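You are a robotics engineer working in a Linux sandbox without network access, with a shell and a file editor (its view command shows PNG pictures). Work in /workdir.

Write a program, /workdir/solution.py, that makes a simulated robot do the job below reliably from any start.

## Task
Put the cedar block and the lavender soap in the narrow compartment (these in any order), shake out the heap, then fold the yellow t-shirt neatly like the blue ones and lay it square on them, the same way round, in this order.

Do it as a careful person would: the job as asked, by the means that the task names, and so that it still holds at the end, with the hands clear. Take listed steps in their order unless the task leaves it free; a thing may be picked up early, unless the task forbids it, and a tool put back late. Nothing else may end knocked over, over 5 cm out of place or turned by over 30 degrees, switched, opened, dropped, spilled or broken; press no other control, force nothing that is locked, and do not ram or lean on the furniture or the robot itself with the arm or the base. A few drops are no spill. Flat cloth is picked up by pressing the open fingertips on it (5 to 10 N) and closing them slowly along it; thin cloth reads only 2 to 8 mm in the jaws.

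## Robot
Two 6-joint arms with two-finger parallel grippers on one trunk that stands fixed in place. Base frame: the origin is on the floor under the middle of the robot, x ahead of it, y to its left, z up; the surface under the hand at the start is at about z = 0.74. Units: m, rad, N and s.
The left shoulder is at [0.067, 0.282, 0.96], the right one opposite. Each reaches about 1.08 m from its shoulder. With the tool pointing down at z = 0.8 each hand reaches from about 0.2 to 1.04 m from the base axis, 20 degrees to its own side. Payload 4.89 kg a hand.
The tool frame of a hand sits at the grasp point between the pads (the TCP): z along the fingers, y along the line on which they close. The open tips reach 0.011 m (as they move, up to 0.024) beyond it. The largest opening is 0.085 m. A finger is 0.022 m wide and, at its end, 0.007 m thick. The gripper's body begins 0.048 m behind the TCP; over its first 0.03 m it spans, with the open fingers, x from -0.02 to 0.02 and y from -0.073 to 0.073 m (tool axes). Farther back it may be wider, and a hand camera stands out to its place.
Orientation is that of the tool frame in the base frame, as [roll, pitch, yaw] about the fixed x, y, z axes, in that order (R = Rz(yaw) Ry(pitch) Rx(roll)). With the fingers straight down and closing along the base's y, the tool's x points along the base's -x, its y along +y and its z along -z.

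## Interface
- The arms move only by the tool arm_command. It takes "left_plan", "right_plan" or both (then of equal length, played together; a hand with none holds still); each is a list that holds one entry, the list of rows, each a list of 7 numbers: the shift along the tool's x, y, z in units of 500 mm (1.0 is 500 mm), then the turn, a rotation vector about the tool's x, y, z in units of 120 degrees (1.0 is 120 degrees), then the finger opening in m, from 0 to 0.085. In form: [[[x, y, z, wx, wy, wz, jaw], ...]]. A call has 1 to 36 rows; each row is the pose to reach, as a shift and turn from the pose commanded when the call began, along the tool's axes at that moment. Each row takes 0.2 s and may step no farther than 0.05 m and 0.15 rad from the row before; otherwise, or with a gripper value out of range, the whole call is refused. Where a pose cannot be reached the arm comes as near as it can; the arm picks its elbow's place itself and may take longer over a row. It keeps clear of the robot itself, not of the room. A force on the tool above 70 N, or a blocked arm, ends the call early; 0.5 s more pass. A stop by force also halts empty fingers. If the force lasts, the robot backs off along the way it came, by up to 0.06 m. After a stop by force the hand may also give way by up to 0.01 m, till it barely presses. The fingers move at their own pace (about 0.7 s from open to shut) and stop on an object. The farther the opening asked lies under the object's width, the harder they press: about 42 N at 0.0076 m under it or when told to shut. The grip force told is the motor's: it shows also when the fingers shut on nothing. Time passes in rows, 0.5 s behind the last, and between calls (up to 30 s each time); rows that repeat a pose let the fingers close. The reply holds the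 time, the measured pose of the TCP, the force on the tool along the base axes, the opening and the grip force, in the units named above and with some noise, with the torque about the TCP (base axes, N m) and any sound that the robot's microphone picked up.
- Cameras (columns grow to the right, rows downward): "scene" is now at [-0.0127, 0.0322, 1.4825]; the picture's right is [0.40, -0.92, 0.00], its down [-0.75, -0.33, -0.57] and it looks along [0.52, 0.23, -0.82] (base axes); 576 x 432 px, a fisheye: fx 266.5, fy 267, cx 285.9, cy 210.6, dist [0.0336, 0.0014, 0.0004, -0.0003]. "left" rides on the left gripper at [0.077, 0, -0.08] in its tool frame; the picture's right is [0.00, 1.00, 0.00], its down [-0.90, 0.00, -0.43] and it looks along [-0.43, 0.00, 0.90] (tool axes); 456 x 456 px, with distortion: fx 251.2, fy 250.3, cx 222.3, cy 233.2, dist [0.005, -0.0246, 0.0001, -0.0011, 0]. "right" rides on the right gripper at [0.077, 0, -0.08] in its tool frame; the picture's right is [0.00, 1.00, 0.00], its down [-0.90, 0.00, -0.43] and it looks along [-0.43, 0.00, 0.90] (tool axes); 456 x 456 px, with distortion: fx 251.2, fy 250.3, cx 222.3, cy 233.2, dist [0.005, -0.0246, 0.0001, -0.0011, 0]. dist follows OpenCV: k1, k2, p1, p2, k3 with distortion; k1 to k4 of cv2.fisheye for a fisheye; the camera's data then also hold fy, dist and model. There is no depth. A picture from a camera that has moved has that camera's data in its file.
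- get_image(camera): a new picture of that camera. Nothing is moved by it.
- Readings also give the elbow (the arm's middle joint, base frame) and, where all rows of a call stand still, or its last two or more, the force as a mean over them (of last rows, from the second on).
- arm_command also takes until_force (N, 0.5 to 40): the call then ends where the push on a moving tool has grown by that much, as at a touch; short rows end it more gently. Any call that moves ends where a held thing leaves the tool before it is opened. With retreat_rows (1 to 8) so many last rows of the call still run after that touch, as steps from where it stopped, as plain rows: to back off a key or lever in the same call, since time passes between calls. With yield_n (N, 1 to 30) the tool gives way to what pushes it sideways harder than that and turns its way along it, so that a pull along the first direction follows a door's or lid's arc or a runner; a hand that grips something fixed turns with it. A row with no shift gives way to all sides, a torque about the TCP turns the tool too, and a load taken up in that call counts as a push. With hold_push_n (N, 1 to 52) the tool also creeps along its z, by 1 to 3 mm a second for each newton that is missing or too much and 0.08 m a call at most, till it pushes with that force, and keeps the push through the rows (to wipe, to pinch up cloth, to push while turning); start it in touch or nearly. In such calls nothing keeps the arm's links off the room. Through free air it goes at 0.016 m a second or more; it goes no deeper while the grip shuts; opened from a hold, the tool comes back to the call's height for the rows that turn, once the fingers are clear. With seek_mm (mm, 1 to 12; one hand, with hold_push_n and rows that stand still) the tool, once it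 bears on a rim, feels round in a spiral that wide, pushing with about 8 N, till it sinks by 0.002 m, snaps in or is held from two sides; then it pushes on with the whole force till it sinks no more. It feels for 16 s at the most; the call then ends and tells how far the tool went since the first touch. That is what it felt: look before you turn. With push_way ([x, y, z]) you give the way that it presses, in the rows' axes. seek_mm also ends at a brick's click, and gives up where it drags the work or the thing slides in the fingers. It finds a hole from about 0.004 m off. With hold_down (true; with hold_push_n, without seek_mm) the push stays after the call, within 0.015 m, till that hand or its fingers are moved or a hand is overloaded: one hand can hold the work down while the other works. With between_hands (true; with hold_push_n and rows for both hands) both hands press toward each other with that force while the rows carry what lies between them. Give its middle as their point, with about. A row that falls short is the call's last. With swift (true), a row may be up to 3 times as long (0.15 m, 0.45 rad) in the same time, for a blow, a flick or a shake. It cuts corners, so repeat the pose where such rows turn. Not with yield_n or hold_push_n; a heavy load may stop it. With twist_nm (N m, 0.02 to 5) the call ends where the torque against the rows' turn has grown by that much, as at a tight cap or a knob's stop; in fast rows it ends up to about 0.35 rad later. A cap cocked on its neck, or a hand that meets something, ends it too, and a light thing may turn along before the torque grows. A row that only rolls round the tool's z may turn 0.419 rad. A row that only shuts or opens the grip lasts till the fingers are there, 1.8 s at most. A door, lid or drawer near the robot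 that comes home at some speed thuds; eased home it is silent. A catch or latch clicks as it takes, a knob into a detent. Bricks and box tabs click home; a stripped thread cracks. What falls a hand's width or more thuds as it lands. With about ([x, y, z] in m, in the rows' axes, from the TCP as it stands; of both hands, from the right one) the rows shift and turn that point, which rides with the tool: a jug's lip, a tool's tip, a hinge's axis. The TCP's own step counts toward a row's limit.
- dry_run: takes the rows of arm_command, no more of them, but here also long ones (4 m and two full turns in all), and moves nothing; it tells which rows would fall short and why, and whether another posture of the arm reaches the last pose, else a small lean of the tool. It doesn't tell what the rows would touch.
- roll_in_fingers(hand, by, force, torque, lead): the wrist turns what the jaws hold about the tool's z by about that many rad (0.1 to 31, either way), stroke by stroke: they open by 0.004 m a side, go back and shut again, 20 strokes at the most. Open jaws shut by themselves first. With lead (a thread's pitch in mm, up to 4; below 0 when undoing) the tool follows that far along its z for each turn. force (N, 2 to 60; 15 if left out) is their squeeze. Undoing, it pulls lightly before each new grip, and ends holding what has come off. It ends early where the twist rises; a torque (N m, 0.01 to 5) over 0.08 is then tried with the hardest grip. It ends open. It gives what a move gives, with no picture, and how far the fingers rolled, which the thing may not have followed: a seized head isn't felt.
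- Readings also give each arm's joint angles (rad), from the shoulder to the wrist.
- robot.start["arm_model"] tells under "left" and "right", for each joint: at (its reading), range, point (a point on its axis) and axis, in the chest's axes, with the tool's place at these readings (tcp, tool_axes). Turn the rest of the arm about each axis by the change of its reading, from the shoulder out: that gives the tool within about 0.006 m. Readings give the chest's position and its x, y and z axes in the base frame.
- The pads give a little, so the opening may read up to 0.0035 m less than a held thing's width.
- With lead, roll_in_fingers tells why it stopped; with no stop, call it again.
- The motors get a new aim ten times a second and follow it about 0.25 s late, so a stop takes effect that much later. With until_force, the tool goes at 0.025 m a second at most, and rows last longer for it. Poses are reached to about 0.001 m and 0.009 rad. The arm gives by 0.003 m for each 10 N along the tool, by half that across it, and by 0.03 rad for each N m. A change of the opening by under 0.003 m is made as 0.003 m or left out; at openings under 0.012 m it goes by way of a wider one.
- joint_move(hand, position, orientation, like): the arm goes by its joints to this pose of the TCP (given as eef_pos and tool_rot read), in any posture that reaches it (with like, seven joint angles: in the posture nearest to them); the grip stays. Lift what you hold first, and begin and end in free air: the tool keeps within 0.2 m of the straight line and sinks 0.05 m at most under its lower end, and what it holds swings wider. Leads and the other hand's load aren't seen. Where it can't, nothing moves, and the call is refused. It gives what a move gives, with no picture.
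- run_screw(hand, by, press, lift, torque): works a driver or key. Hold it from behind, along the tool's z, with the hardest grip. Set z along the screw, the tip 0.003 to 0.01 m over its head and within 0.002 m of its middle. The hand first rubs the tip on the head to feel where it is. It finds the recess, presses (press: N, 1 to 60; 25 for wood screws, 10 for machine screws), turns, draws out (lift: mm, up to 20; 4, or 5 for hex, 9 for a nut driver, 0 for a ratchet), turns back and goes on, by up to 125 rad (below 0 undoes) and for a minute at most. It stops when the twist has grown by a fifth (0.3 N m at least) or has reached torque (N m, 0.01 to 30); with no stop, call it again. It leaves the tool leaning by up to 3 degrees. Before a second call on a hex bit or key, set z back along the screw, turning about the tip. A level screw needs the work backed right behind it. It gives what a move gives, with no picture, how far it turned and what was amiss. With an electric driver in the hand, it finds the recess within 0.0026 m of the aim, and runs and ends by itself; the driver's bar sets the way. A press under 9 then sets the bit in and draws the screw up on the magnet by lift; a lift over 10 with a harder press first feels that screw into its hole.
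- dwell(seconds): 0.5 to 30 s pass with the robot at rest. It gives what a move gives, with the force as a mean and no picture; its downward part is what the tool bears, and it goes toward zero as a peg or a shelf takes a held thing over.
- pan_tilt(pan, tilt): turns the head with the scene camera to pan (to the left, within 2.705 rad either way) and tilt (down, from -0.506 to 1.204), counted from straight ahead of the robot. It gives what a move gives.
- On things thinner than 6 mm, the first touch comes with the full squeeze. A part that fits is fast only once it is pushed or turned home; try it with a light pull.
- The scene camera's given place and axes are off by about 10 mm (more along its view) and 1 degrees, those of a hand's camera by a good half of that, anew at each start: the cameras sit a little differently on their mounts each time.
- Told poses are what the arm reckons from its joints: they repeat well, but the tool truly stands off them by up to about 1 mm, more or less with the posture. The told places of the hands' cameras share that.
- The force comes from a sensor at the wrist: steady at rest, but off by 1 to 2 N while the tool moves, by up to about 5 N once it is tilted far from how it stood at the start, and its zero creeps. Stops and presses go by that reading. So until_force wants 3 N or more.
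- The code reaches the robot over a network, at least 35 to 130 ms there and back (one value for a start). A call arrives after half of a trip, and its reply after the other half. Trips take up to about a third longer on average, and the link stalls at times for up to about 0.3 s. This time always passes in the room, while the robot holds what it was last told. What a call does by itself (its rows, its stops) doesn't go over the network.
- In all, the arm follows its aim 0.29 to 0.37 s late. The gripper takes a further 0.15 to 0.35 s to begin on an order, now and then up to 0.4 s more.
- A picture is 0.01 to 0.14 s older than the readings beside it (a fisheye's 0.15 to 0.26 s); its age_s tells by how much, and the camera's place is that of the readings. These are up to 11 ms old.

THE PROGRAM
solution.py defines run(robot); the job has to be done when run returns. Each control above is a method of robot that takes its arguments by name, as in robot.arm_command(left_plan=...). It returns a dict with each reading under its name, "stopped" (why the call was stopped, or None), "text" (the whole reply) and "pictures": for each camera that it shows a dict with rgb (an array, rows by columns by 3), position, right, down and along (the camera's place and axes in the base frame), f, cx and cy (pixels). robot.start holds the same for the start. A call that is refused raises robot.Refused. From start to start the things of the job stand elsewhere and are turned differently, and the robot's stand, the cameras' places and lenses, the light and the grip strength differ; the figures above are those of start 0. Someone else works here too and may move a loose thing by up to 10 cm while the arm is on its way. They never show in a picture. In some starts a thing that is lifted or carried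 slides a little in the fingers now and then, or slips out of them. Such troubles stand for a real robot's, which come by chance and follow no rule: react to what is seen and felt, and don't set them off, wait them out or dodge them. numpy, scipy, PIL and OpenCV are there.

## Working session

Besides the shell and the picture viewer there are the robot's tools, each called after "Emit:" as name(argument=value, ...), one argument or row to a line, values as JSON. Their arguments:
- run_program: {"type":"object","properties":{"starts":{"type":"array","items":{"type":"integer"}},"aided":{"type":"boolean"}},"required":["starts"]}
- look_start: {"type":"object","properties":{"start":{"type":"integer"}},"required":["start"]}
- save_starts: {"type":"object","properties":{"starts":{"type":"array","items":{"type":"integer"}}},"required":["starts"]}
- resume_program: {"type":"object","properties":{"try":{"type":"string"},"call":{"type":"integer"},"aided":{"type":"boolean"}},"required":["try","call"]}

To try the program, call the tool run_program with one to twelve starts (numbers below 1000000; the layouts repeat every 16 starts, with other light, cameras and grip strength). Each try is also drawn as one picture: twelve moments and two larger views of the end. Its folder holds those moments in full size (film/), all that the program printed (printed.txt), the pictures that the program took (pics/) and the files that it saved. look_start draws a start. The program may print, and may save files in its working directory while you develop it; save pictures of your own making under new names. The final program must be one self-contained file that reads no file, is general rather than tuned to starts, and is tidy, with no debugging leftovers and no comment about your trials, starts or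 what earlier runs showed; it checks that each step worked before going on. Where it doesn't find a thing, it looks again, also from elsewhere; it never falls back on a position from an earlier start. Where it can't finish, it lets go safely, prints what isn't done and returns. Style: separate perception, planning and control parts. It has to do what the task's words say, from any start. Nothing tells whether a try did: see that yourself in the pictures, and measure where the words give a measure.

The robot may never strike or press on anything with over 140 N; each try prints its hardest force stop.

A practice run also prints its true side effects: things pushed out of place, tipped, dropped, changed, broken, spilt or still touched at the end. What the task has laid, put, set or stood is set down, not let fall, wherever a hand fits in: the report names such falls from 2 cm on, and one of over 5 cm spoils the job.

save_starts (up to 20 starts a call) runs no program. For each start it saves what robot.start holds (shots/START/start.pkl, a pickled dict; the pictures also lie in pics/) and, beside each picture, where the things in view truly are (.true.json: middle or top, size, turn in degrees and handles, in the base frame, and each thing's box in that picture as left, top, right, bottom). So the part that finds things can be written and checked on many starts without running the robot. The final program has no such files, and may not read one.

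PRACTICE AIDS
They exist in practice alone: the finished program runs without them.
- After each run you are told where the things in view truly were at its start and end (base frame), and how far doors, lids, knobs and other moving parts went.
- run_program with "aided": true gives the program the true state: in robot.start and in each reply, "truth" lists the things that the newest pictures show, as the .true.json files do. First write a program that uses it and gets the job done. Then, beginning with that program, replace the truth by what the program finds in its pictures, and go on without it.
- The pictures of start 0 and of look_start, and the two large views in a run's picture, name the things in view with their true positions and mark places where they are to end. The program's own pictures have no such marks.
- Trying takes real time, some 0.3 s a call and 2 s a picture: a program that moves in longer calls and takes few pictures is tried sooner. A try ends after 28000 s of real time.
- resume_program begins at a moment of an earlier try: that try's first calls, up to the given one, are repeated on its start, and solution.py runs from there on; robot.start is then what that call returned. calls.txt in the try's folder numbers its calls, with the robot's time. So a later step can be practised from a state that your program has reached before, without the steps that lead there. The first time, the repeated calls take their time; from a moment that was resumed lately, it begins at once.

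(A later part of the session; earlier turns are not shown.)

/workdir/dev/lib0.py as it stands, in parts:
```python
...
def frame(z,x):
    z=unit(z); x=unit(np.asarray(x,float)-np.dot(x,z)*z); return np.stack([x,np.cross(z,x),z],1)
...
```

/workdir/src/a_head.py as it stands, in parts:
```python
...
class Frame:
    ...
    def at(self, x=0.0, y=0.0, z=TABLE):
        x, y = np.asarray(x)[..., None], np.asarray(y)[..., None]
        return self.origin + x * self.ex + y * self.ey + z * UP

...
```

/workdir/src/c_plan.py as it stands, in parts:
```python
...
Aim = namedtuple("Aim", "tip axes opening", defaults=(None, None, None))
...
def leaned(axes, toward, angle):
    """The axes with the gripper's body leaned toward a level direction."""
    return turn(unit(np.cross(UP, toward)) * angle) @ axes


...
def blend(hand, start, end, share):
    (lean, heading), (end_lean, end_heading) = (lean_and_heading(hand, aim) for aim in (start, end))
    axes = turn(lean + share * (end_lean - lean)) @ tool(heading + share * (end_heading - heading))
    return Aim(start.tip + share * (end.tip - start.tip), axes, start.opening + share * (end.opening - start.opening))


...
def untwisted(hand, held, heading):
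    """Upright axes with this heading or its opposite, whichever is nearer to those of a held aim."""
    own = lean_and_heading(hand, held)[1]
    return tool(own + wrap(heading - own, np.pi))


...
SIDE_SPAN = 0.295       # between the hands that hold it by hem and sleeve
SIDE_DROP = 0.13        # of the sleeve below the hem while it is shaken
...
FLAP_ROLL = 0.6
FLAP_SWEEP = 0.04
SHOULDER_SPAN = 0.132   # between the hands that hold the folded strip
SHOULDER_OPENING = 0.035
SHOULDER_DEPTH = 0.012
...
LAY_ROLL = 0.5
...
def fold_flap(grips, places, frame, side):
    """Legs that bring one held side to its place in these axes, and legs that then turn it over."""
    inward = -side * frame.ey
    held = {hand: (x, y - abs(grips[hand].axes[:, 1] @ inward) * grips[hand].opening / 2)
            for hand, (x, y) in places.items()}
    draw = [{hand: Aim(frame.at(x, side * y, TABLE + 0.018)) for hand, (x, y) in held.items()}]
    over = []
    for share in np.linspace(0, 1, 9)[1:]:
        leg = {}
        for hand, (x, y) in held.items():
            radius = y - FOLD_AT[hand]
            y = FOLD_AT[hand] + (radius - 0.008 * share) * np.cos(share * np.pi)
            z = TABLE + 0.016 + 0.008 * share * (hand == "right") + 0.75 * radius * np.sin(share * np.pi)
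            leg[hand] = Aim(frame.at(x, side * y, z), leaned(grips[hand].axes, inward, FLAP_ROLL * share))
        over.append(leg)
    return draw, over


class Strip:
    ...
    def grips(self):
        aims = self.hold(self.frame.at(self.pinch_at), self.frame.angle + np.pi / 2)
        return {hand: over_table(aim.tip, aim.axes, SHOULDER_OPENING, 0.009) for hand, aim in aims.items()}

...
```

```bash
            log('   TRUE', _caller().split('/')[-1], *[np.r_[F.local(np.array(p)), p[2]] for p in t['own_corners'] + [t['neck']]], 'open', t['lies_open'], 'top', t['top_z'], 'corners', *F.local(np.array(t['corners']))); break
_wrap(Arms, 'picture', _shirt)
def _outline(o, r, *a):
    log('   OUTLINE', a[2:], 'hem', a[1].local(o.frame.origin), 'ang %.1f len %.3f area %.4f neck %s' % (np.degrees(wrap(o.frame.angle - a[1].angle)), o.length, o.blob.area, o.neck is not None),
        *[np.array([o.side(x, s) for x in np.arange(0.02, o.length - 0.02, 0.04)]) for s in (-1, 1)])
_wrap(Outline, '__init__', _outline)
_pa = pinch_aims
def pinch_aims(p, tray):
    r = _pa(p, tray); e = _J['job'].scene.edge
    log('   PINCH', *[f"{h} {e.local(p[h].point)} twist {wrap(lean_and_heading(h, r[h])[1] - p[h].heading):.2f} tilt {np.linalg.norm(lean_and_heading(h, r[h])[0]):.2f}" for h in HANDS]); return r
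def _carried(self, r, legs, **o):
    c = _caller()
    if o.get('swift') or 'lay_strip' in c:
        self.picture('scene')
        if 'lay_strip' in c and SIDE_PICS: self.picture('left'); self.picture('right')
SIDE_PICS = True
_wrap(Arms, 'carry', _carried)
def _keep(self, r):
    import pickle
    pickle.dump({'mount': self.mount, **{k: (f.origin, f.angle, f.size) for k, f in self.scene._asdict().items()}}, open('scene.pkl', 'wb'))
_wrap(Job, 'survey', _keep)
_wrap(Job, '__init__', lambda self, r, robot: _J.update(job=self))
_wrap(Job, 'grip_block', None, lambda self, name, g: log('   GRIP', name, self.blocks[name].origin, self.blocks[name].size, 'room %.3f width %.3f' % (g.room, g.width), g.offset))
_run = run
def layout(robot):
    x = np.array(robot.start['left_eef_pos'][:2] + robot.start['right_eef_pos'][:2]) if isinstance(robot.start['left_eef_pos'], list) else np.r_[robot.start['left_eef_pos'][:2], robot.start['right_eef_pos'][:2]]
    heap, pile = find_roughly(View(robot.start['pictures']['scene']))
    for t in robot.start.get('truth', []):
        if t['name'] == 'wardrobe tray':
            return int(np.argmin(np.linalg.norm(np.array([(0.493,-0.192),(0.459,-0.234),(0.453,-0.233),(0.563,-0.12),(0.636,-0.125),(0.523,-0.163),(0.577,-0.055),(0.569,-0.212),(0.55,-0.017),(0.564,-0.043),(0.488,-0.127),(0.535,-0.153),(0.588,-0.123),(0.629,-0.127),(0.497,-0.123),(0.493,-0.112)]) - t['centre'][:2], axis=1)))
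VARIANTS = {}
def run(robot):
    v = VARIANTS.get(layout(robot), {}); globals().update(v); log('VARIANT', v)
    try: _run(robot)
    except Exception:
        log(_tb.format_exc()); _b.print('EXC', _tb.format_exc()[-300:])
    _J['job'].arms.picture('scene')
E
echo "" > variants.py
cat > build.sh <<'E'
cd /workdir/src
if [ "$1" = final ]; then cat a_head.py b_see.py c_plan.py d_ctl.py e_job.py > ../solution.py; else cat a_head.py b_see.py c_plan.py d_ctl.py e_job.py hook.py variants.py > ../solution.py; fi
E
bash build.sh
cat > ../dev/mock2.py <<'E'
"""kinematic stand-in that replays real pictures, chosen by the calling step"""
import sys,glob,pickle,json,os,traceback,time,numpy as np
sys.path.insert(0,'/workdir/dev')
from scipy.spatial.transform import Rotation as Rot
import lib0,geo
os.makedirs('/tmp/mock',exist_ok=True); os.chdir('/tmp/mock')
class Mock:
    class Refused(Exception): pass
    def __init__(s,k,ns):
        s.k=k; s.ns=ns; s.start=pickle.load(open(f'/workdir/shots/{k}/start.pkl','rb'))
        s.start['truth']=json.load(open(f'/workdir/shots/{k}/pics/000_scene.true.json'))['things']
        s.st=dict(s.start); s.n=0; s.sv=[geo.loadpic(f) for f in sorted(glob.glob(f'/workdir/runs/012_start{k+16}/pics/*_left.png'))]
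        s.start['pictures']['left']=s.sv[0]; s.i=0; s.c=0
        def cloth(k): return [f for f in sorted(glob.glob(f'/workdir/runs/011_start{k}/pics/*_left.png')) if json.load(open(f[:-4]+'.json'))['position'][2]>1.05 and '000_' not in f][-5:]
        s.own=[f for f in sorted(glob.glob(f'/workdir/runs/011_start{k}/pics/*_left.png')) if json.load(open(f[:-4]+'.json'))['position'][2]>1.1 and '000_' not in f][:1]
        s.cl=[geo.loadpic(f) for f in cloth(1)]
    def moved(s,p):
        """a picture of layout 1 carried over to this layout's table edge"""
        E={1:(-0.232,0.02)}; o,ex,ey=geo.trayframe(1); a1=np.arctan2(ex[1],ex[0])+0.02; o1=np.r_[o+ey*(-0.232+0.008),0]
        e=s.ns['_J']['job'].scene.edge; R=Rot.from_euler('z',e.angle-a1).as_matrix()
        return {**p,'position':e.origin+R@(p['position']-o1),**{k:R@p[k] for k in ('right','down','along')}}
    def arm_command(s,**k):
        s.n+=1; where=[f.name for f in traceback.extract_stack() if hasattr(s.ns['Job'],f.name)][-1]
        for h in ('left','right'):
            if h+'_plan' not in k: continue
            rows=k[h+'_plan'][0]; assert 1<=len(rows)<=36; json.dumps(k)
            p0=np.array(s.st[h+'_eef_pos']); R0=Rot.from_euler('xyz',s.st[h+'_tool_rot']).as_matrix(); pp,RR=p0,R0
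            m=3 if k.get('swift') else 1; worst=0; j=0; low=9
            for r in rows:
                p=p0+R0@np.array(r[:3])*0.5; R=R0@Rot.from_rotvec(np.array(r[3:6])*np.radians(120)).as_matrix()
                assert np.linalg.norm(p-pp)<=0.05*m+1e-9 and Rot.from_matrix(RR.T@R).magnitude()<=0.15*m+1e-9 and 0<=r[6]<=0.085,(where,h,r)
                st,j6,_=lib0.posture(h,p,R); worst=max(worst,st); j=max(j,abs(j6)); pp,RR=p,R; low=min(low,(p+R@[0.077,0,-0.088])[2])
            if worst>0.814 or j>2.95 or low<0.772: print('  !!',where,h,'reach %.3f j6 %.2f cam %.3f'%(worst,j,low))
            s.st[h+'_eef_pos']=list(pp); s.st[h+'_tool_rot']=list(Rot.from_matrix(RR).as_euler('xyz'))
            s.st[h+'_finger_gap']=max(0.003,rows[-1][6]) if not(where=='grip_block' and rows[-1][6]<0.04 and len(rows)==1) else rows[-1][6]+0.015
        s.st['clock']+=0.2*len(rows)+0.5
        return dict(s.st)
    def get_image(s,camera):
        st=[f.name for f in traceback.extract_stack()]; J=s.ns['_J']['job']
        if camera!='left': p=s.start['pictures'][camera]
        elif 'find_fittings' in st: p=s.sv[4]
        elif 'survey' in st and 'seek' in st: p=s.sv[1]
        elif 'survey' in st: s.i+=1; p=s.sv[s.i]
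        elif 'stow_blocks' in st: p=s.sv[6]
        elif 'shake_out_heap' in st: s.c+=1; p=s.sv[7+s.c%2]
        elif 'shake_out_by_side' in st: p=geo.loadpic(s.own[0])
        elif 'fold_side' in st: s.i+=1; p=s.moved(s.cl[1 if s.i==8 else 2])
        elif 'lies_flat' in st: p=s.moved(s.cl[1])
        elif 'lay_strip' in st: p=s.moved(s.cl[3])
        else: p=s.moved(s.cl[4])
        return {**s.st,'pictures':{camera:p}}
    def pan_tilt(s,pan,tilt): return dict(s.st)
for k in map(int,sys.argv[1:]):
    ns={}; exec(open('/workdir/solution.py').read(),ns); t=time.time()
    if os.path.exists('log.txt'): os.remove('log.txt')
    ns['Job'].in_compartment=lambda s,b:s.arms.state.get('_x',0) or any(f.line.startswith('if self.in_compartment(self.m') if f.line else False for f in []) or sys._getframe(1).f_locals.get('slot') is not None
    m=Mock(k,ns); print('==',k); ns['run'](m); print('  clock',round(m.st['clock']),'calls',m.n,'cpu',round(time.time()-t))
    os.system(f"cp log.txt log{k}.txt; grep -E 'PINCH|GRIP' log.txt")
E
cd ../dev; python mock2.py 1 13; grep OUTLINE /tmp/mock/log1.txt
```

```text
   GRIP lavender soap [0.491 0.038 0.   ] [0.053 0.034] room 0.026 width 0.053 [-0.  0.  0.]
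   GRIP cedar block [0.611 0.071 0.   ] [0.049 0.032] room 0.017 width 0.049 [-0. -0.  0.]
   PINCH left [-0.403  0.209] twist 0.00 tilt 0.00 right [-0.225  0.326] twist -0.00 tilt 0.00
   PINCH left [-0.504  0.179] twist 0.00 tilt 0.05 right [-0.346  0.066] twist 0.00 tilt 0.00
   PINCH left [-0.527  0.045] twist -0.00 tilt 0.00 right [-0.255  0.016] twist -0.00 tilt 0.00
   PINCH left [-0.56  0.25] twist -0.00 tilt 0.00 right [-0.302  0.318] twist 0.00 tilt 0.00
   GRIP lavender soap [0.656 0.098 0.   ] [0.054 0.034] room 0.028 width 0.034 [-0. -0.  0.]
   GRIP cedar block [0.708 0.157 0.   ] [0.049 0.031] room 0.024 width 0.049 [-0. -0.  0.]
   PINCH left [-0.388  0.266] twist 0.10 tilt 0.25 right [-0.196  0.347] twist 0.00 tilt 0.00
   PINCH left [-0.523  0.226] twist -0.10 tilt 0.25 right [-0.367  0.063] twist 0.00 tilt 0.35
   PINCH left [-0.538  0.045] twist 0.00 tilt 0.00 right [-0.256  0.018] twist -0.00 tilt 0.00
   PINCH left [-0.571  0.26 ] twist -0.40 tilt 0.70 right [-0.306  0.33 ] twist -0.00 tilt 0.30
== 1
Edges: [-0.116  0.118 -0.084  0.122]
Done.
  clock 175 calls 86 cpu 7
== 13
  !! fold_side left reach 0.765 j6 0.64 cam 0.757
  !! fold_side left reach 0.676 j6 0.64 cam 0.761
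  !! fold_side left reach 0.641 j6 0.63 cam 0.769
Edges: [-0.122  0.124 -0.078  0.136]
Done.
  clock 180 calls 86 cpu 6
   OUTLINE () hem [-0.58  0.18] ang 7.4 len 0.424 area 0.1353 neck True [-0.15  -0.157 -0.161 -0.164 -0.165 -0.166 -0.212 -0.235 -0.203 -0.126] [0.153 0.152 0.152 0.152 0.15  0.149 0.192 0.212 0.206 0.155]
   OUTLINE (0,) hem [-0.58  0.18] ang 7.4 len 0.424 area 0.1353 neck True [-0.15  -0.157 -0.161 -0.164 -0.165 -0.166 -0.212 -0.235 -0.203 -0.126] [0.153 0.152 0.152 0.152 0.15  0.149 0.192 0.212 0.206 0.155]
   OUTLINE (1,) hem [-0.584  0.101] ang 4.1 len 0.433 area 0.1105 neck True [-0.079 -0.09  -0.095 -0.102 -0.103 -0.104 -0.103 -0.107 -0.11  -0.115] [0.162 0.159 0.158 0.157 0.156 0.153 0.198 0.224 0.171 0.17 ]
   OUTLINE () hem [-0.592  0.104] ang 1.9 len 0.432 area 0.0811 neck True [-0.089 -0.1   -0.105 -0.111 -0.114 -0.115 -0.117 -0.12  -0.123 -0.126] [0.086 0.088 0.087 0.086 0.082 0.081 0.08  0.076 0.075 0.072]
```

```bash
cd /workdir/src; python - <<'E'
s=open('c_plan.py').read()
s=s.replace('''            leg[hand] = Aim(frame.at(x, side * y, z), leaned(grips[hand].axes, inward, FLAP_ROLL * share))
''','''            rolled = leaned(untwisted(hand, grips[hand], frame.angle), inward, FLAP_ROLL)
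            leg[hand] = Aim(frame.at(x, side * y, z), blend(hand, grips[hand], grips[hand]._replace(axes=rolled), share).axes)
''')
open('c_plan.py','w').write(s)
E
cat > variants.py <<'E'
VARIANTS = {0: dict(LAY_ROLL=0.9), 2: dict(SHOULDER_OPENING=0.028, SHOULDER_DEPTH=0.008), 3: dict(SIDE_DROP=0.09, LAY_ROLL=0.9, SHOULDER_OPENING=0.028, SHOULDER_DEPTH=0.008),
 5: dict(SIDE_DROP=0.17), 6: dict(SIDE_DROP=0.09, SHOULDER_SPAN=0.15), 7: dict(SIDE_SPAN=0.305), 8: dict(LAY_ROLL=0.0, SIDE_SPAN=0.305), 11: dict(SIDE_SPAN=0.285, SHOULDER_SPAN=0.15), 13: dict(SIDE_DROP=0.17), 15: dict(FLAP_SWEEP=0.02)}
E
bash build.sh; cd ../dev; python mock2.py 0 2 4 5 7 8 11 13 15 | grep -v -E 'GRIP|PINCH|Edges|Done'
```

```text
== 0
  clock 175 calls 87 cpu 7
== 2
  clock 174 calls 86 cpu 6
== 4
  clock 182 calls 87 cpu 7
== 5
  clock 180 calls 87 cpu 6
== 7
  clock 180 calls 87 cpu 6
== 8
  clock 185 calls 86 cpu 6
== 11
  clock 180 calls 87 cpu 6
== 13
  clock 180 calls 86 cpu 6
== 15
  clock 184 calls 86 cpu 6
```

Emit:
run_program(
  starts=[32,33,34,35,36,37,38,39,40,43,45,47],
  aided=true,
)

```text
start 32: the program ran to its end; ended at 197 s after 104 calls; force stops 0; side effects: none; picture: runs/013_start32/film.png
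truly, at the start (base frame, m): cedar block middle [0.618, 0.112, 0.75], turned 67.0 degrees; narrow compartment top [0.392, -0.103, 0.745], turned -132.0 degrees; lavender soap middle [0.545, 0.067, 0.75], turned 77.0 degrees; yellow t-shirt middle [0.794, 0.017, 0.772], its own corners (two of the hem, then the upper outer ends) [[0.736, 0.072, 0.741], [0.792, 0.024, 0.741], [0.755, -0.087, 0.741], [0.812, 0.11, 0.741]], the middle of its top edge [0.834, -0.06, 0.745], 21% lying open; folded blue t-shirt middle [0.514, -0.209, 0.776], turned -131.0 degrees; folded blue t-shirt middle [0.52, -0.217, 0.755], turned -132.0 degrees; wardrobe tray middle [0.493, -0.192, 0.755], turned -132.0 degrees
truly, at the end (base frame, m): cedar block middle [0.429, -0.059, 0.755], turned 49.0 degrees; narrow compartment top [0.392, -0.103, 0.745], turned -132.0 degrees; lavender soap middle [0.357, -0.142, 0.755], turned 48.0 degrees; yellow t-shirt middle [0.678, 0.134, 0.749], its own corners (two of the hem, then the upper outer ends) [[0.82, 0.311, 0.755], [0.843, 0.264, 0.758], [0.596, 0.099, 0.763], [0.642, 0.044, 0.751]], the middle of its top edge [0.552, -0.006, 0.743], 48% lying open; folded blue t-shirt middle [0.514, -0.209, 0.776], turned -131.0 degrees; folded blue t-shirt middle [0.52, -0.217, 0.755], turned -132.0 degrees; wardrobe tray middle [0.493, -0.192, 0.755], turned -132.0 degrees
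Stopped: the tray with the pile cannot be seen. Not done: lay it folded and square on the pile

start 33: the program ran to its end; ended at 208 s after 104 calls; force stops 0; side effects: none; picture: runs/013_start33/film.png
truly, at the start (base frame, m): cedar block middle [0.611, 0.071, 0.75], turned -70.0 degrees; narrow compartment top [0.366, -0.137, 0.745], turned -136.0 degrees; lavender soap middle [0.49, 0.037, 0.75], turned 25.0 degrees; yellow t-shirt middle [0.725, -0.039, 0.772], its own corners (two of the hem, then the upper outer ends) [[0.666, 0.014, 0.741], [0.723, -0.031, 0.741], [0.69, -0.144, 0.741], [0.74, 0.055, 0.741]], the middle of its top edge [0.768, -0.114, 0.745], 20% lying open; folded blue t-shirt middle [0.478, -0.253, 0.776], turned -136.0 degrees; folded blue t-shirt middle [0.48, -0.262, 0.755], turned -137.0 degrees; wardrobe tray middle [0.459, -0.235, 0.755], turned -136.0 degrees
truly, at the end (base frame, m): cedar block middle [0.406, -0.098, 0.755], turned -136.0 degrees; narrow compartment top [0.366, -0.137, 0.745], turned -136.0 degrees; lavender soap middle [0.326, -0.172, 0.755], turned 43.0 degrees; yellow t-shirt middle [0.657, 0.108, 0.749], its own corners (two of the hem, then the upper outer ends) [[0.797, 0.281, 0.76], [0.826, 0.241, 0.758], [0.592, 0.035, 0.77], [0.594, 0.004, 0.745]], the middle of its top edge [0.538, -0.037, 0.742], 47% lying open; folded blue t-shirt middle [0.478, -0.253, 0.776], turned -136.0 degrees; folded blue t-shirt middle [0.48, -0.262, 0.755], turned -137.0 degrees; wardrobe tray middle [0.459, -0.235, 0.755], turned -136.0 degrees
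truly, parts that move: cordless stapler trigger slides from 0 (shut) to 7 (open) mm: -0 at the start, -0 to -0 on the way, -0 at the end
Stopped: the tray with the pile cannot be seen. Not done: lay it folded and square on the pile

start 34: the program ran to its end; ended at 239 s after 118 calls; force stops 0; side effects: none; picture: runs/013_start34/film.png
truly, at the start (base frame, m): cedar block middle [0.54, 0.027, 0.75], turned 78.0 degrees; narrow compartment top [0.357, -0.138, 0.745], turned -135.0 degrees; lavender soap middle [0.449, 0.035, 0.75], turned -147.0 degrees; yellow t-shirt middle [0.727, -0.076, 0.772], its own corners (two of the hem, then the upper outer ends) [[0.655, -0.043, 0.741], [0.723, -0.07, 0.741], [0.725, -0.187, 0.741], [0.714, 0.017, 0.741]], the middle of its top edge [0.79, -0.135, 0.745], 21% lying open; folded blue t-shirt middle [0.473, -0.251, 0.776], turned -134.0 degrees; folded blue t-shirt middle [0.475, -0.259, 0.755], turned -136.0 degrees; wardrobe tray middle [0.453, -0.233, 0.755], turned -135.0 degrees; battery pack middle [0.972, -0.454, 0.807], turned -42.0 degrees
truly, at the end (base frame, m): cedar block middle [0.395, -0.096, 0.755], turned 45.0 degrees; narrow compartment top [0.357, -0.138, 0.745], turned -135.0 degrees; lavender soap middle [0.318, -0.174, 0.755], turned -135.0 degrees; yellow t-shirt middle [0.658, 0.107, 0.751], its own corners (two of the hem, then the upper outer ends) [[0.779, 0.292, 0.762], [0.813, 0.248, 0.759], [0.66, -0.02, 0.755], [0.6, 0.055, 0.758]], the middle of its top edge [0.564, -0.026, 0.749], 47% lying open; folded blue t-shirt middle [0.473, -0.251, 0.776], turned -134.0 degrees; folded blue t-shirt middle [0.475, -0.259, 0.755], turned -136.0 degrees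; wardrobe tray middle [0.453, -0.233, 0.755], turned -135.0 degrees
truly, parts that move: cordless stapler trigger slides from 0 (shut) to 7 (open) mm: -0 at the start, -0 to -0 on the way, -0 at the end
Stopped: the tray with the pile cannot be seen. Not done: lay it folded and square on the pile

start 35: the program ran to its end; ended at 214 s after 105 calls; force stops 0; side effects: none; picture: runs/013_start35/film.png
truly, at the start (base frame, m): cedar block middle [0.67, 0.174, 0.75], turned -63.0 degrees; narrow compartment top [0.472, -0.02, 0.745], turned -138.0 degrees; lavender soap middle [0.629, 0.1, 0.75], turned -24.0 degrees; yellow t-shirt middle [0.858, 0.056, 0.772], its own corners (two of the hem, then the upper outer ends) [[0.782, 0.081, 0.741], [0.853, 0.061, 0.741], [0.867, -0.054, 0.741], [0.835, 0.147, 0.741]], the middle of its top edge [0.927, 0.004, 0.745], 21% lying open; folded blue t-shirt middle [0.582, -0.139, 0.776], turned -137.0 degrees; folded blue t-shirt middle [0.582, -0.149, 0.755], turned -139.0 degrees; wardrobe tray middle [0.563, -0.12, 0.755], turned -138.0 degrees
truly, at the end (base frame, m): cedar block middle [0.512, 0.018, 0.755], turned -138.0 degrees; narrow compartment top [0.472, -0.02, 0.745], turned -138.0 degrees; lavender soap middle [0.431, -0.056, 0.755], turned 42.0 degrees; yellow t-shirt middle [0.761, 0.216, 0.749], its own corners (two of the hem, then the upper outer ends) [[0.898, 0.404, 0.756], [0.936, 0.335, 0.761], [0.688, 0.173, 0.765], [0.733, 0.111, 0.759]], the middle of its top edge [0.63, 0.08, 0.742], 48% lying open; folded blue t-shirt middle [0.582, -0.139, 0.776], turned -137.0 degrees; folded blue t-shirt middle [0.582, -0.149, 0.755], turned -139.0 degrees; wardrobe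 tray middle [0.563, -0.12, 0.755], turned -138.0 degrees
Stopped: the tray with the pile cannot be seen. Not done: lay it folded and square on the pile

start 36: the program ran to its end; ended at 102 s after 81 calls; force stops 0; side effects: none; picture: runs/013_start36/film.png
truly, at the start (base frame, m): cedar block middle [0.781, 0.162, 0.75], turned -173.0 degrees; narrow compartment top [0.539, -0.03, 0.745], turned -134.0 degrees; lavender soap middle [0.656, 0.116, 0.75], turned -107.0 degrees; yellow t-shirt middle [0.897, 0.095, 0.772], its own corners (two of the hem, then the upper outer ends) [[0.847, 0.156, 0.741], [0.896, 0.103, 0.741], [0.847, -0.003, 0.741], [0.927, 0.185, 0.741]], the middle of its top edge [0.929, 0.014, 0.745], 21% lying open; folded blue t-shirt middle [0.656, -0.142, 0.776], turned -134.0 degrees; folded blue t-shirt middle [0.659, -0.151, 0.755], turned -135.0 degrees; wardrobe tray middle [0.636, -0.125, 0.755], turned -134.0 degrees
truly, at the end (base frame, m): cedar block middle [0.781, 0.162, 0.75], turned -173.0 degrees; narrow compartment top [0.539, -0.03, 0.745], turned -134.0 degrees; lavender soap middle [0.499, -0.069, 0.755], turned -134.0 degrees; yellow t-shirt middle [0.897, 0.095, 0.772], its own corners (two of the hem, then the upper outer ends) [[0.847, 0.156, 0.741], [0.896, 0.103, 0.741], [0.847, -0.003, 0.741], [0.927, 0.185, 0.741]], the middle of its top edge [0.929, 0.014, 0.745], 21% lying open; folded blue t-shirt middle [0.656, -0.142, 0.776], turned -134.0 degrees; folded blue t-shirt middle [0.659, -0.151, 0.755], turned -135.0 degrees; wardrobe tray middle [0.636, -0.125, 0.755], turned -134.0 degrees
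Trying again: the lavender soap cannot be seen
Trying again: the lavender soap cannot be seen
Trying again: the lavender soap cannot be seen
Trying again: the lavender soap cannot be seen
Stopped: the lavender soap cannot be seen. Not done: put the block and the soap in the narrow compartment; shake out the heap; fold the t-shirt's sides; lay it folded and square on the pile

start 37: the program ran to its end; ended at 111 s after 78 calls; force stops 0; side effects: none; picture: runs/013_start37/film.png
truly, at the start (base frame, m): cedar block middle [0.637, 0.164, 0.75], turned 113.0 degrees; narrow compartment top [0.428, -0.067, 0.745], turned -135.0 degrees; lavender soap middle [0.589, 0.05, 0.75], turned -176.0 degrees; yellow t-shirt middle [0.819, 0.003, 0.772], its own corners (two of the hem, then the upper outer ends) [[0.776, 0.07, 0.741], [0.818, 0.011, 0.741], [0.757, -0.088, 0.741], [0.859, 0.089, 0.741]], the middle of its top edge [0.84, -0.081, 0.745], 21% lying open; folded blue t-shirt middle [0.543, -0.18, 0.776], turned -134.0 degrees; folded blue t-shirt middle [0.546, -0.189, 0.755], turned -136.0 degrees; wardrobe tray middle [0.523, -0.163, 0.755], turned -135.0 degrees
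truly, at the end (base frame, m): cedar block middle [0.637, 0.164, 0.75], turned 113.0 degrees; narrow compartment top [0.428, -0.067, 0.745], turned -135.0 degrees; lavender soap middle [0.392, -0.101, 0.755], turned -135.0 degrees; yellow t-shirt middle [0.819, 0.003, 0.772], its own corners (two of the hem, then the upper outer ends) [[0.776, 0.07, 0.741], [0.818, 0.011, 0.741], [0.757, -0.088, 0.741], [0.859, 0.089, 0.741]], the middle of its top edge [0.84, -0.081, 0.745], 21% lying open; folded blue t-shirt middle [0.543, -0.18, 0.776], turned -134.0 degrees; folded blue t-shirt middle [0.546, -0.189, 0.755], turned -136.0 degrees; wardrobe tray middle [0.523, -0.163, 0.755], turned -135.0 degrees; battery pack middle [1.042, -0.384, 0.807], turned -42.0 degrees
Trying again: the lavender soap cannot be seen
Trying again: the fingers did not close on the lavender soap alone
Trying again: the lavender soap cannot be seen
Trying again: the lavender soap cannot be seen
Stopped: the lavender soap cannot be seen. Not done: put the block and the soap in the narrow compartment; shake out the heap; fold the t-shirt's sides; lay it folded and square on the pile

start 38: the program ran to its end; ended at 433 s after 235 calls; force stops 0; side effects: none; picture: runs/013_start38/film.png
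truly, at the start (base frame, m): cedar block middle [0.724, 0.251, 0.75], turned -46.0 degrees; narrow compartment top [0.479, 0.038, 0.745], turned -133.0 degrees; lavender soap middle [0.649, 0.198, 0.75], turned 57.0 degrees; yellow t-shirt middle [0.884, 0.127, 0.772], its own corners (two of the hem, then the upper outer ends) [[0.848, 0.198, 0.741], [0.884, 0.134, 0.741], [0.813, 0.042, 0.741], [0.933, 0.208, 0.741]], the middle of its top edge [0.896, 0.041, 0.745], 21% lying open; folded blue t-shirt middle [0.597, -0.072, 0.776], turned -133.0 degrees; folded blue t-shirt middle [0.602, -0.081, 0.755], turned -134.0 degrees; wardrobe tray middle [0.577, -0.055, 0.755], turned -133.0 degrees
truly, at the end (base frame, m): cedar block middle [0.737, 0.265, 0.75], turned -133.0 degrees; narrow compartment top [0.479, 0.038, 0.745], turned -133.0 degrees; lavender soap middle [0.485, 0.046, 0.755], turned 47.0 degrees; yellow t-shirt middle [0.884, 0.127, 0.772], its own corners (two of the hem, then the upper outer ends) [[0.848, 0.198, 0.741], [0.884, 0.134, 0.741], [0.813, 0.042, 0.741], [0.933, 0.208, 0.741]], the middle of its top edge [0.896, 0.041, 0.745], 21% lying open; folded blue t-shirt middle [0.597, -0.072, 0.776], turned -133.0 degrees; wardrobe tray middle [0.577, -0.055, 0.755], turned -133.0 degrees; folded blue t-shirt middle [0.602, -0.081, 0.755], turned -134.0 degrees
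Trying again: the cedar block does not go into the compartment
Trying again: the cedar block does not go into the compartment
Trying again: the cedar block does not go into the compartment
Trying again: the cedar block does not go into the compartment
Stopped: the cedar block does not go into the compartment. Not done: put the block and the soap in the narrow compartment; shake out the heap; fold the t-shirt's sides; lay it folded and square on the pile

start 39: the program ran to its end; ended at 267 s after 139 calls; force stops 0; side effects: none; picture: runs/013_start39/film.png
truly, at the start (base frame, m): cedar block middle [0.658, 0.112, 0.75], turned -138.0 degrees; narrow compartment top [0.474, -0.116, 0.745], turned -136.0 degrees; lavender soap middle [0.56, 0.048, 0.75], turned 157.0 degrees; yellow t-shirt middle [0.84, -0.05, 0.772], its own corners (two of the hem, then the upper outer ends) [[0.797, 0.016, 0.741], [0.839, -0.043, 0.741], [0.778, -0.142, 0.741], [0.88, 0.035, 0.741]], the middle of its top edge [0.861, -0.134, 0.745], 21% lying open; folded blue t-shirt middle [0.589, -0.23, 0.776], turned -135.0 degrees; folded blue t-shirt middle [0.591, -0.239, 0.755], turned -136.0 degrees; wardrobe tray middle [0.569, -0.212, 0.755], turned -136.0 degrees
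truly, at the end (base frame, m): cedar block middle [0.514, -0.075, 0.755], turned -135.0 degrees; narrow compartment top [0.474, -0.116, 0.745], turned -136.0 degrees; lavender soap middle [0.435, -0.151, 0.755], turned -135.0 degrees; yellow t-shirt middle [0.758, 0.141, 0.751], its own corners (two of the hem, then the upper outer ends) [[0.9, 0.318, 0.756], [0.921, 0.231, 0.753], [0.686, 0.106, 0.771], [0.702, 0.06, 0.752]], the middle of its top edge [0.624, 0.02, 0.742], 46% lying open; folded blue t-shirt middle [0.589, -0.23, 0.776], turned -135.0 degrees; folded blue t-shirt middle [0.591, -0.239, 0.755], turned -136.0 degrees; wardrobe tray middle [0.569, -0.212, 0.755], turned -136.0 degrees
Trying again: the lavender soap cannot be seen
Trying again: the lavender soap cannot be seen
Stopped: the tray with the pile cannot be seen. Not done: lay it folded and square on the pile

start 40: the program ran to its end; ended at 442 s after 226 calls; force stops 0; side effects: none; picture: runs/013_start40/film.png
truly, at the start (base frame, m): cedar block middle [0.68, 0.296, 0.75], turned 78.0 degrees; narrow compartment top [0.462, 0.085, 0.745], turned -139.0 degrees; lavender soap middle [0.593, 0.216, 0.75], turned 6.0 degrees; yellow t-shirt middle [0.792, 0.139, 0.772], its own corners (two of the hem, then the upper outer ends) [[0.737, 0.197, 0.741], [0.79, 0.146, 0.741], [0.748, 0.037, 0.741], [0.815, 0.23, 0.741]], the middle of its top edge [0.828, 0.06, 0.745], 21% lying open; folded blue t-shirt middle [0.569, -0.036, 0.776], turned -138.0 degrees; folded blue t-shirt middle [0.569, -0.046, 0.755], turned -139.0 degrees; wardrobe tray middle [0.55, -0.017, 0.755], turned -139.0 degrees
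truly, at the end (base frame, m): cedar block middle [0.722, 0.308, 0.75], turned 42.0 degrees; narrow compartment top [0.462, 0.085, 0.745], turned -139.0 degrees; lavender soap middle [0.468, 0.092, 0.755], turned 41.0 degrees; yellow t-shirt middle [0.792, 0.139, 0.772], its own corners (two of the hem, then the upper outer ends) [[0.737, 0.197, 0.741], [0.79, 0.146, 0.741], [0.748, 0.037, 0.741], [0.815, 0.23, 0.741]], the middle of its top edge [0.828, 0.06, 0.745], 21% lying open; folded blue t-shirt middle [0.569, -0.036, 0.776], turned -138.0 degrees; wardrobe tray middle [0.551, -0.017, 0.755], turned -139.0 degrees; folded blue t-shirt middle [0.569, -0.046, 0.755], turned -139.0 degrees
Trying again: stopped in row 8 (left hand): the held thing left the tool; the commanded pose is now the measured one
Trying again: the cedar block does not go into the compartment
Trying again: the cedar block does not go into the compartment
Trying again: the cedar block does not go into the compartment
Stopped: the cedar block does not go into the compartment. Not done: put the block and the soap in the narrow compartment; shake out the heap; fold the t-shirt's sides; lay it folded and square on the pile

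start 43: the program ran to its end; ended at 218 s after 113 calls; force stops 0; side effects: none; picture: runs/013_start43/film.png
truly, at the start (base frame, m): cedar block middle [0.633, 0.161, 0.75], turned 73.0 degrees; narrow compartment top [0.448, -0.049, 0.745], turned -140.0 degrees; lavender soap middle [0.608, 0.076, 0.75], turned 124.0 degrees; yellow t-shirt middle [0.838, 0.004, 0.772], its own corners (two of the hem, then the upper outer ends) [[0.762, 0.027, 0.741], [0.833, 0.009, 0.741], [0.849, -0.106, 0.741], [0.813, 0.095, 0.741]], the middle of its top edge [0.908, -0.047, 0.745], 20% lying open; folded blue t-shirt middle [0.553, -0.172, 0.776], turned -139.0 degrees; folded blue t-shirt middle [0.552, -0.183, 0.755], turned -141.0 degrees; wardrobe tray middle [0.535, -0.153, 0.755], turned -140.0 degrees
truly, at the end (base frame, m): cedar block middle [0.49, -0.012, 0.755], turned 40.0 degrees; narrow compartment top [0.448, -0.049, 0.745], turned -140.0 degrees; lavender soap middle [0.406, -0.083, 0.755], turned 40.0 degrees; yellow t-shirt middle [0.756, 0.206, 0.75], its own corners (two of the hem, then the upper outer ends) [[0.869, 0.388, 0.766], [0.916, 0.34, 0.761], [0.741, 0.086, 0.753], [0.707, 0.11, 0.754]], the middle of its top edge [0.639, 0.06, 0.742], 44% lying open; folded blue t-shirt middle [0.553, -0.172, 0.776], turned -139.0 degrees; folded blue t-shirt middle [0.552, -0.183, 0.755], turned -141.0 degrees; wardrobe tray middle [0.535, -0.153, 0.755], turned -140.0 degrees
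Trying again: the cedar block has moved
Stopped: the tray with the pile cannot be seen. Not done: lay it folded and square on the pile

start 45: the program ran to its end; ended at 130 s after 98 calls; force stops 0; side effects: none; picture: runs/013_start45/film.png
truly, at the start (base frame, m): cedar block middle [0.709, 0.157, 0.75], turned 170.0 degrees; narrow compartment top [0.534, -0.032, 0.745], turned -135.0 degrees; lavender soap middle [0.656, 0.097, 0.75], turned 45.0 degrees; yellow t-shirt middle [0.91, 0.015, 0.772], its own corners (two of the hem, then the upper outer ends) [[0.865, 0.081, 0.741], [0.91, 0.023, 0.741], [0.852, -0.078, 0.741], [0.948, 0.102, 0.741]], the middle of its top edge [0.935, -0.068, 0.745], 21% lying open; folded blue t-shirt middle [0.649, -0.145, 0.776], turned -134.0 degrees; folded blue t-shirt middle [0.652, -0.153, 0.755], turned -136.0 degrees; wardrobe tray middle [0.629, -0.127, 0.755], turned -135.0 degrees
truly, at the end (base frame, m): cedar block middle [0.709, 0.157, 0.75], turned 170.0 degrees; narrow compartment top [0.534, -0.032, 0.745], turned -135.0 degrees; lavender soap middle [0.496, -0.071, 0.755], turned 46.0 degrees; yellow t-shirt middle [0.91, 0.015, 0.772], its own corners (two of the hem, then the upper outer ends) [[0.865, 0.081, 0.741], [0.91, 0.023, 0.741], [0.852, -0.078, 0.741], [0.948, 0.102, 0.741]], the middle of its top edge [0.935, -0.068, 0.745], 21% lying open; folded blue t-shirt middle [0.649, -0.145, 0.776], turned -134.0 degrees; folded blue t-shirt middle [0.652, -0.153, 0.755], turned -136.0 degrees; wardrobe tray middle [0.629, -0.127, 0.755], turned -135.0 degrees
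Trying again: the fingers did not close on the lavender soap alone
Trying again: the lavender soap cannot be seen
Trying again: the lavender soap cannot be seen
Trying again: the lavender soap cannot be seen
Stopped: the lavender soap cannot be seen. Not done: put the block and the soap in the narrow compartment; shake out the heap; fold the t-shirt's sides; lay it folded and square on the pile

start 47: the program ran to its end; ended at 225 s after 122 calls; force stops 0; side effects: none; picture: runs/013_start47/film.png
truly, at the start (base frame, m): cedar block middle [0.596, 0.192, 0.75], turned -5.0 degrees; narrow compartment top [0.397, -0.017, 0.745], turned -135.0 degrees; lavender soap middle [0.531, 0.118, 0.75], turned 136.0 degrees; yellow t-shirt middle [0.79, 0.094, 0.772], its own corners (two of the hem, then the upper outer ends) [[0.738, 0.154, 0.741], [0.788, 0.102, 0.741], [0.742, -0.005, 0.741], [0.817, 0.185, 0.741]], the middle of its top edge [0.823, 0.014, 0.745], 21% lying open; folded blue t-shirt middle [0.513, -0.13, 0.776], turned -134.0 degrees; folded blue t-shirt middle [0.516, -0.138, 0.755], turned -135.0 degrees; wardrobe tray middle [0.493, -0.112, 0.755], turned -135.0 degrees; battery pack middle [1.007, -0.348, 0.807], turned -42.0 degrees
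truly, at the end (base frame, m): cedar block middle [0.401, -0.011, 0.755], turned 45.0 degrees; narrow compartment top [0.397, -0.017, 0.745], turned -135.0 degrees; lavender soap middle [0.531, 0.118, 0.75], turned 136.0 degrees; yellow t-shirt middle [0.825, 0.174, 0.746], its own corners (two of the hem, then the upper outer ends) [[0.82, 0.44, 0.742], [1.048, 0.277, 0.742], [0.878, 0.02, 0.741], [0.628, 0.21, 0.763]], the middle of its top edge [0.735, 0.017, 0.742], 85% lying open; folded blue t-shirt middle [0.513, -0.13, 0.776], turned -134.0 degrees; folded blue t-shirt middle [0.516, -0.138, 0.755], turned -135.0 degrees
truly, parts that move: cordless stapler trigger slides from 0 (shut) to 7 (open) mm: -0 at the start, -0 to -0 on the way, -0 at the end
Trying again: the hands cannot reach both places on the shirt
Trying again: the hands cannot reach both places on the shirt
Trying again: the hands cannot reach both places on the shirt
Trying again: the hands cannot reach both places on the shirt
Stopped: the hands cannot reach both places on the shirt. Not done: shake out the heap; fold the t-shirt's sides; lay it folded and square on the pile
```

```bash
cd /workdir; ls; wc -l src/*; cat src/build.sh; cat src/a_head.py
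```

```text
dev
pics
runs
shots
solution.py
src
start0
   97 src/a_head.py
  334 src/b_see.py
    2 src/build.sh
  455 src/c_plan.py
  131 src/d_ctl.py
  266 src/e_job.py
   68 src/hook.py
    2 src/variants.py
 1355 total
cd /workdir/src
if [ "$1" = final ]; then cat a_head.py b_see.py c_plan.py d_ctl.py e_job.py > ../solution.py; else cat a_head.py b_see.py c_plan.py d_ctl.py e_job.py hook.py variants.py > ../solution.py; fi
"""Stows two blocks in a tray, then shakes out a t-shirt, folds it and lays it on the pile.

The parts: geometry, perception (pictures to places), planning (places to hand poses),
control (hand poses to robot calls) and the job, which strings them together and checks each step.
Units are m, rad and N.
"""
import itertools
from collections import namedtuple

import cv2
import numpy as np
from scipy.optimize import least_squares
from scipy.spatial.transform import Rotation

HANDS = ("left", "right")
UP = np.array([0.0, 0.0, 1.0])

TABLE = 0.74            # height of the table top
TRAY_FLOOR = 0.745
TRAY_RIM = 0.77
TRAY_WALL = 0.01        # thickness
PILE_TOP = 0.787
BLOCK_HEIGHT = 0.02
HALF_BODY = 0.16        # half the width of the t-shirt's body
TRIES = 4               # at each step


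class Trouble(Exception):
    """A step cannot go on as planned."""


# ---------------------------------------------------------------------------------------------
# Geometry
# ---------------------------------------------------------------------------------------------

def unit(vector):
    return np.asarray(vector, float) / np.linalg.norm(vector)


def wrap(angle, period=2 * np.pi):
    return (angle + period / 2) % period - period / 2


def level(heading):
    """The level unit vector with this heading."""
    return np.array([np.cos(heading), np.sin(heading), 0.0])


def heading_of(vector):
    return np.arctan2(vector[1], vector[0])


def at_height(point, z):
    return np.array([point[0], point[1], z])


def turn(vector):
    """The matrix of a rotation vector."""
    return Rotation.from_rotvec(vector).as_matrix()


def angle_between(axes, other):
    return np.arccos(np.clip((np.sum(axes * other) - 1) / 2, -1, 1))


class Frame:
    """Level axes on the table; with a size, also the rectangle round their origin."""

    def __init__(self, origin, angle, size=(0.0, 0.0)):
        self.origin = at_height(origin, 0.0)
        self.angle = wrap(angle)
        self.ex, self.ey = level(angle), level(angle + np.pi / 2)
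        self.size = np.array(size, float)

    def at(self, x=0.0, y=0.0, z=TABLE):
        x, y = np.asarray(x)[..., None], np.asarray(y)[..., None]
        return self.origin + x * self.ex + y * self.ey + z * UP

    def local(self, points):
        return (np.asarray(points)[..., :2] - self.origin[:2]) @ np.array([self.ex[:2], self.ey[:2]]).T

    def shifted(self, x, y, angle=0.0):
        return Frame(self.at(x, y), self.angle + angle, self.size)

    def distance(self, points):
        """Distance from the rectangle's outline, negative inside."""
        beyond = np.abs(self.local(points)) - self.size / 2
        return np.linalg.norm(np.maximum(beyond, 0), axis=-1) + np.minimum(beyond.max(axis=-1), 0)

    def corners(self):
        x, y = self.size / 2
        return self.at([-x, x, x, -x], [-y, -y, y, y])


BASE = Frame((0.0, 0.0), 0.0)
```

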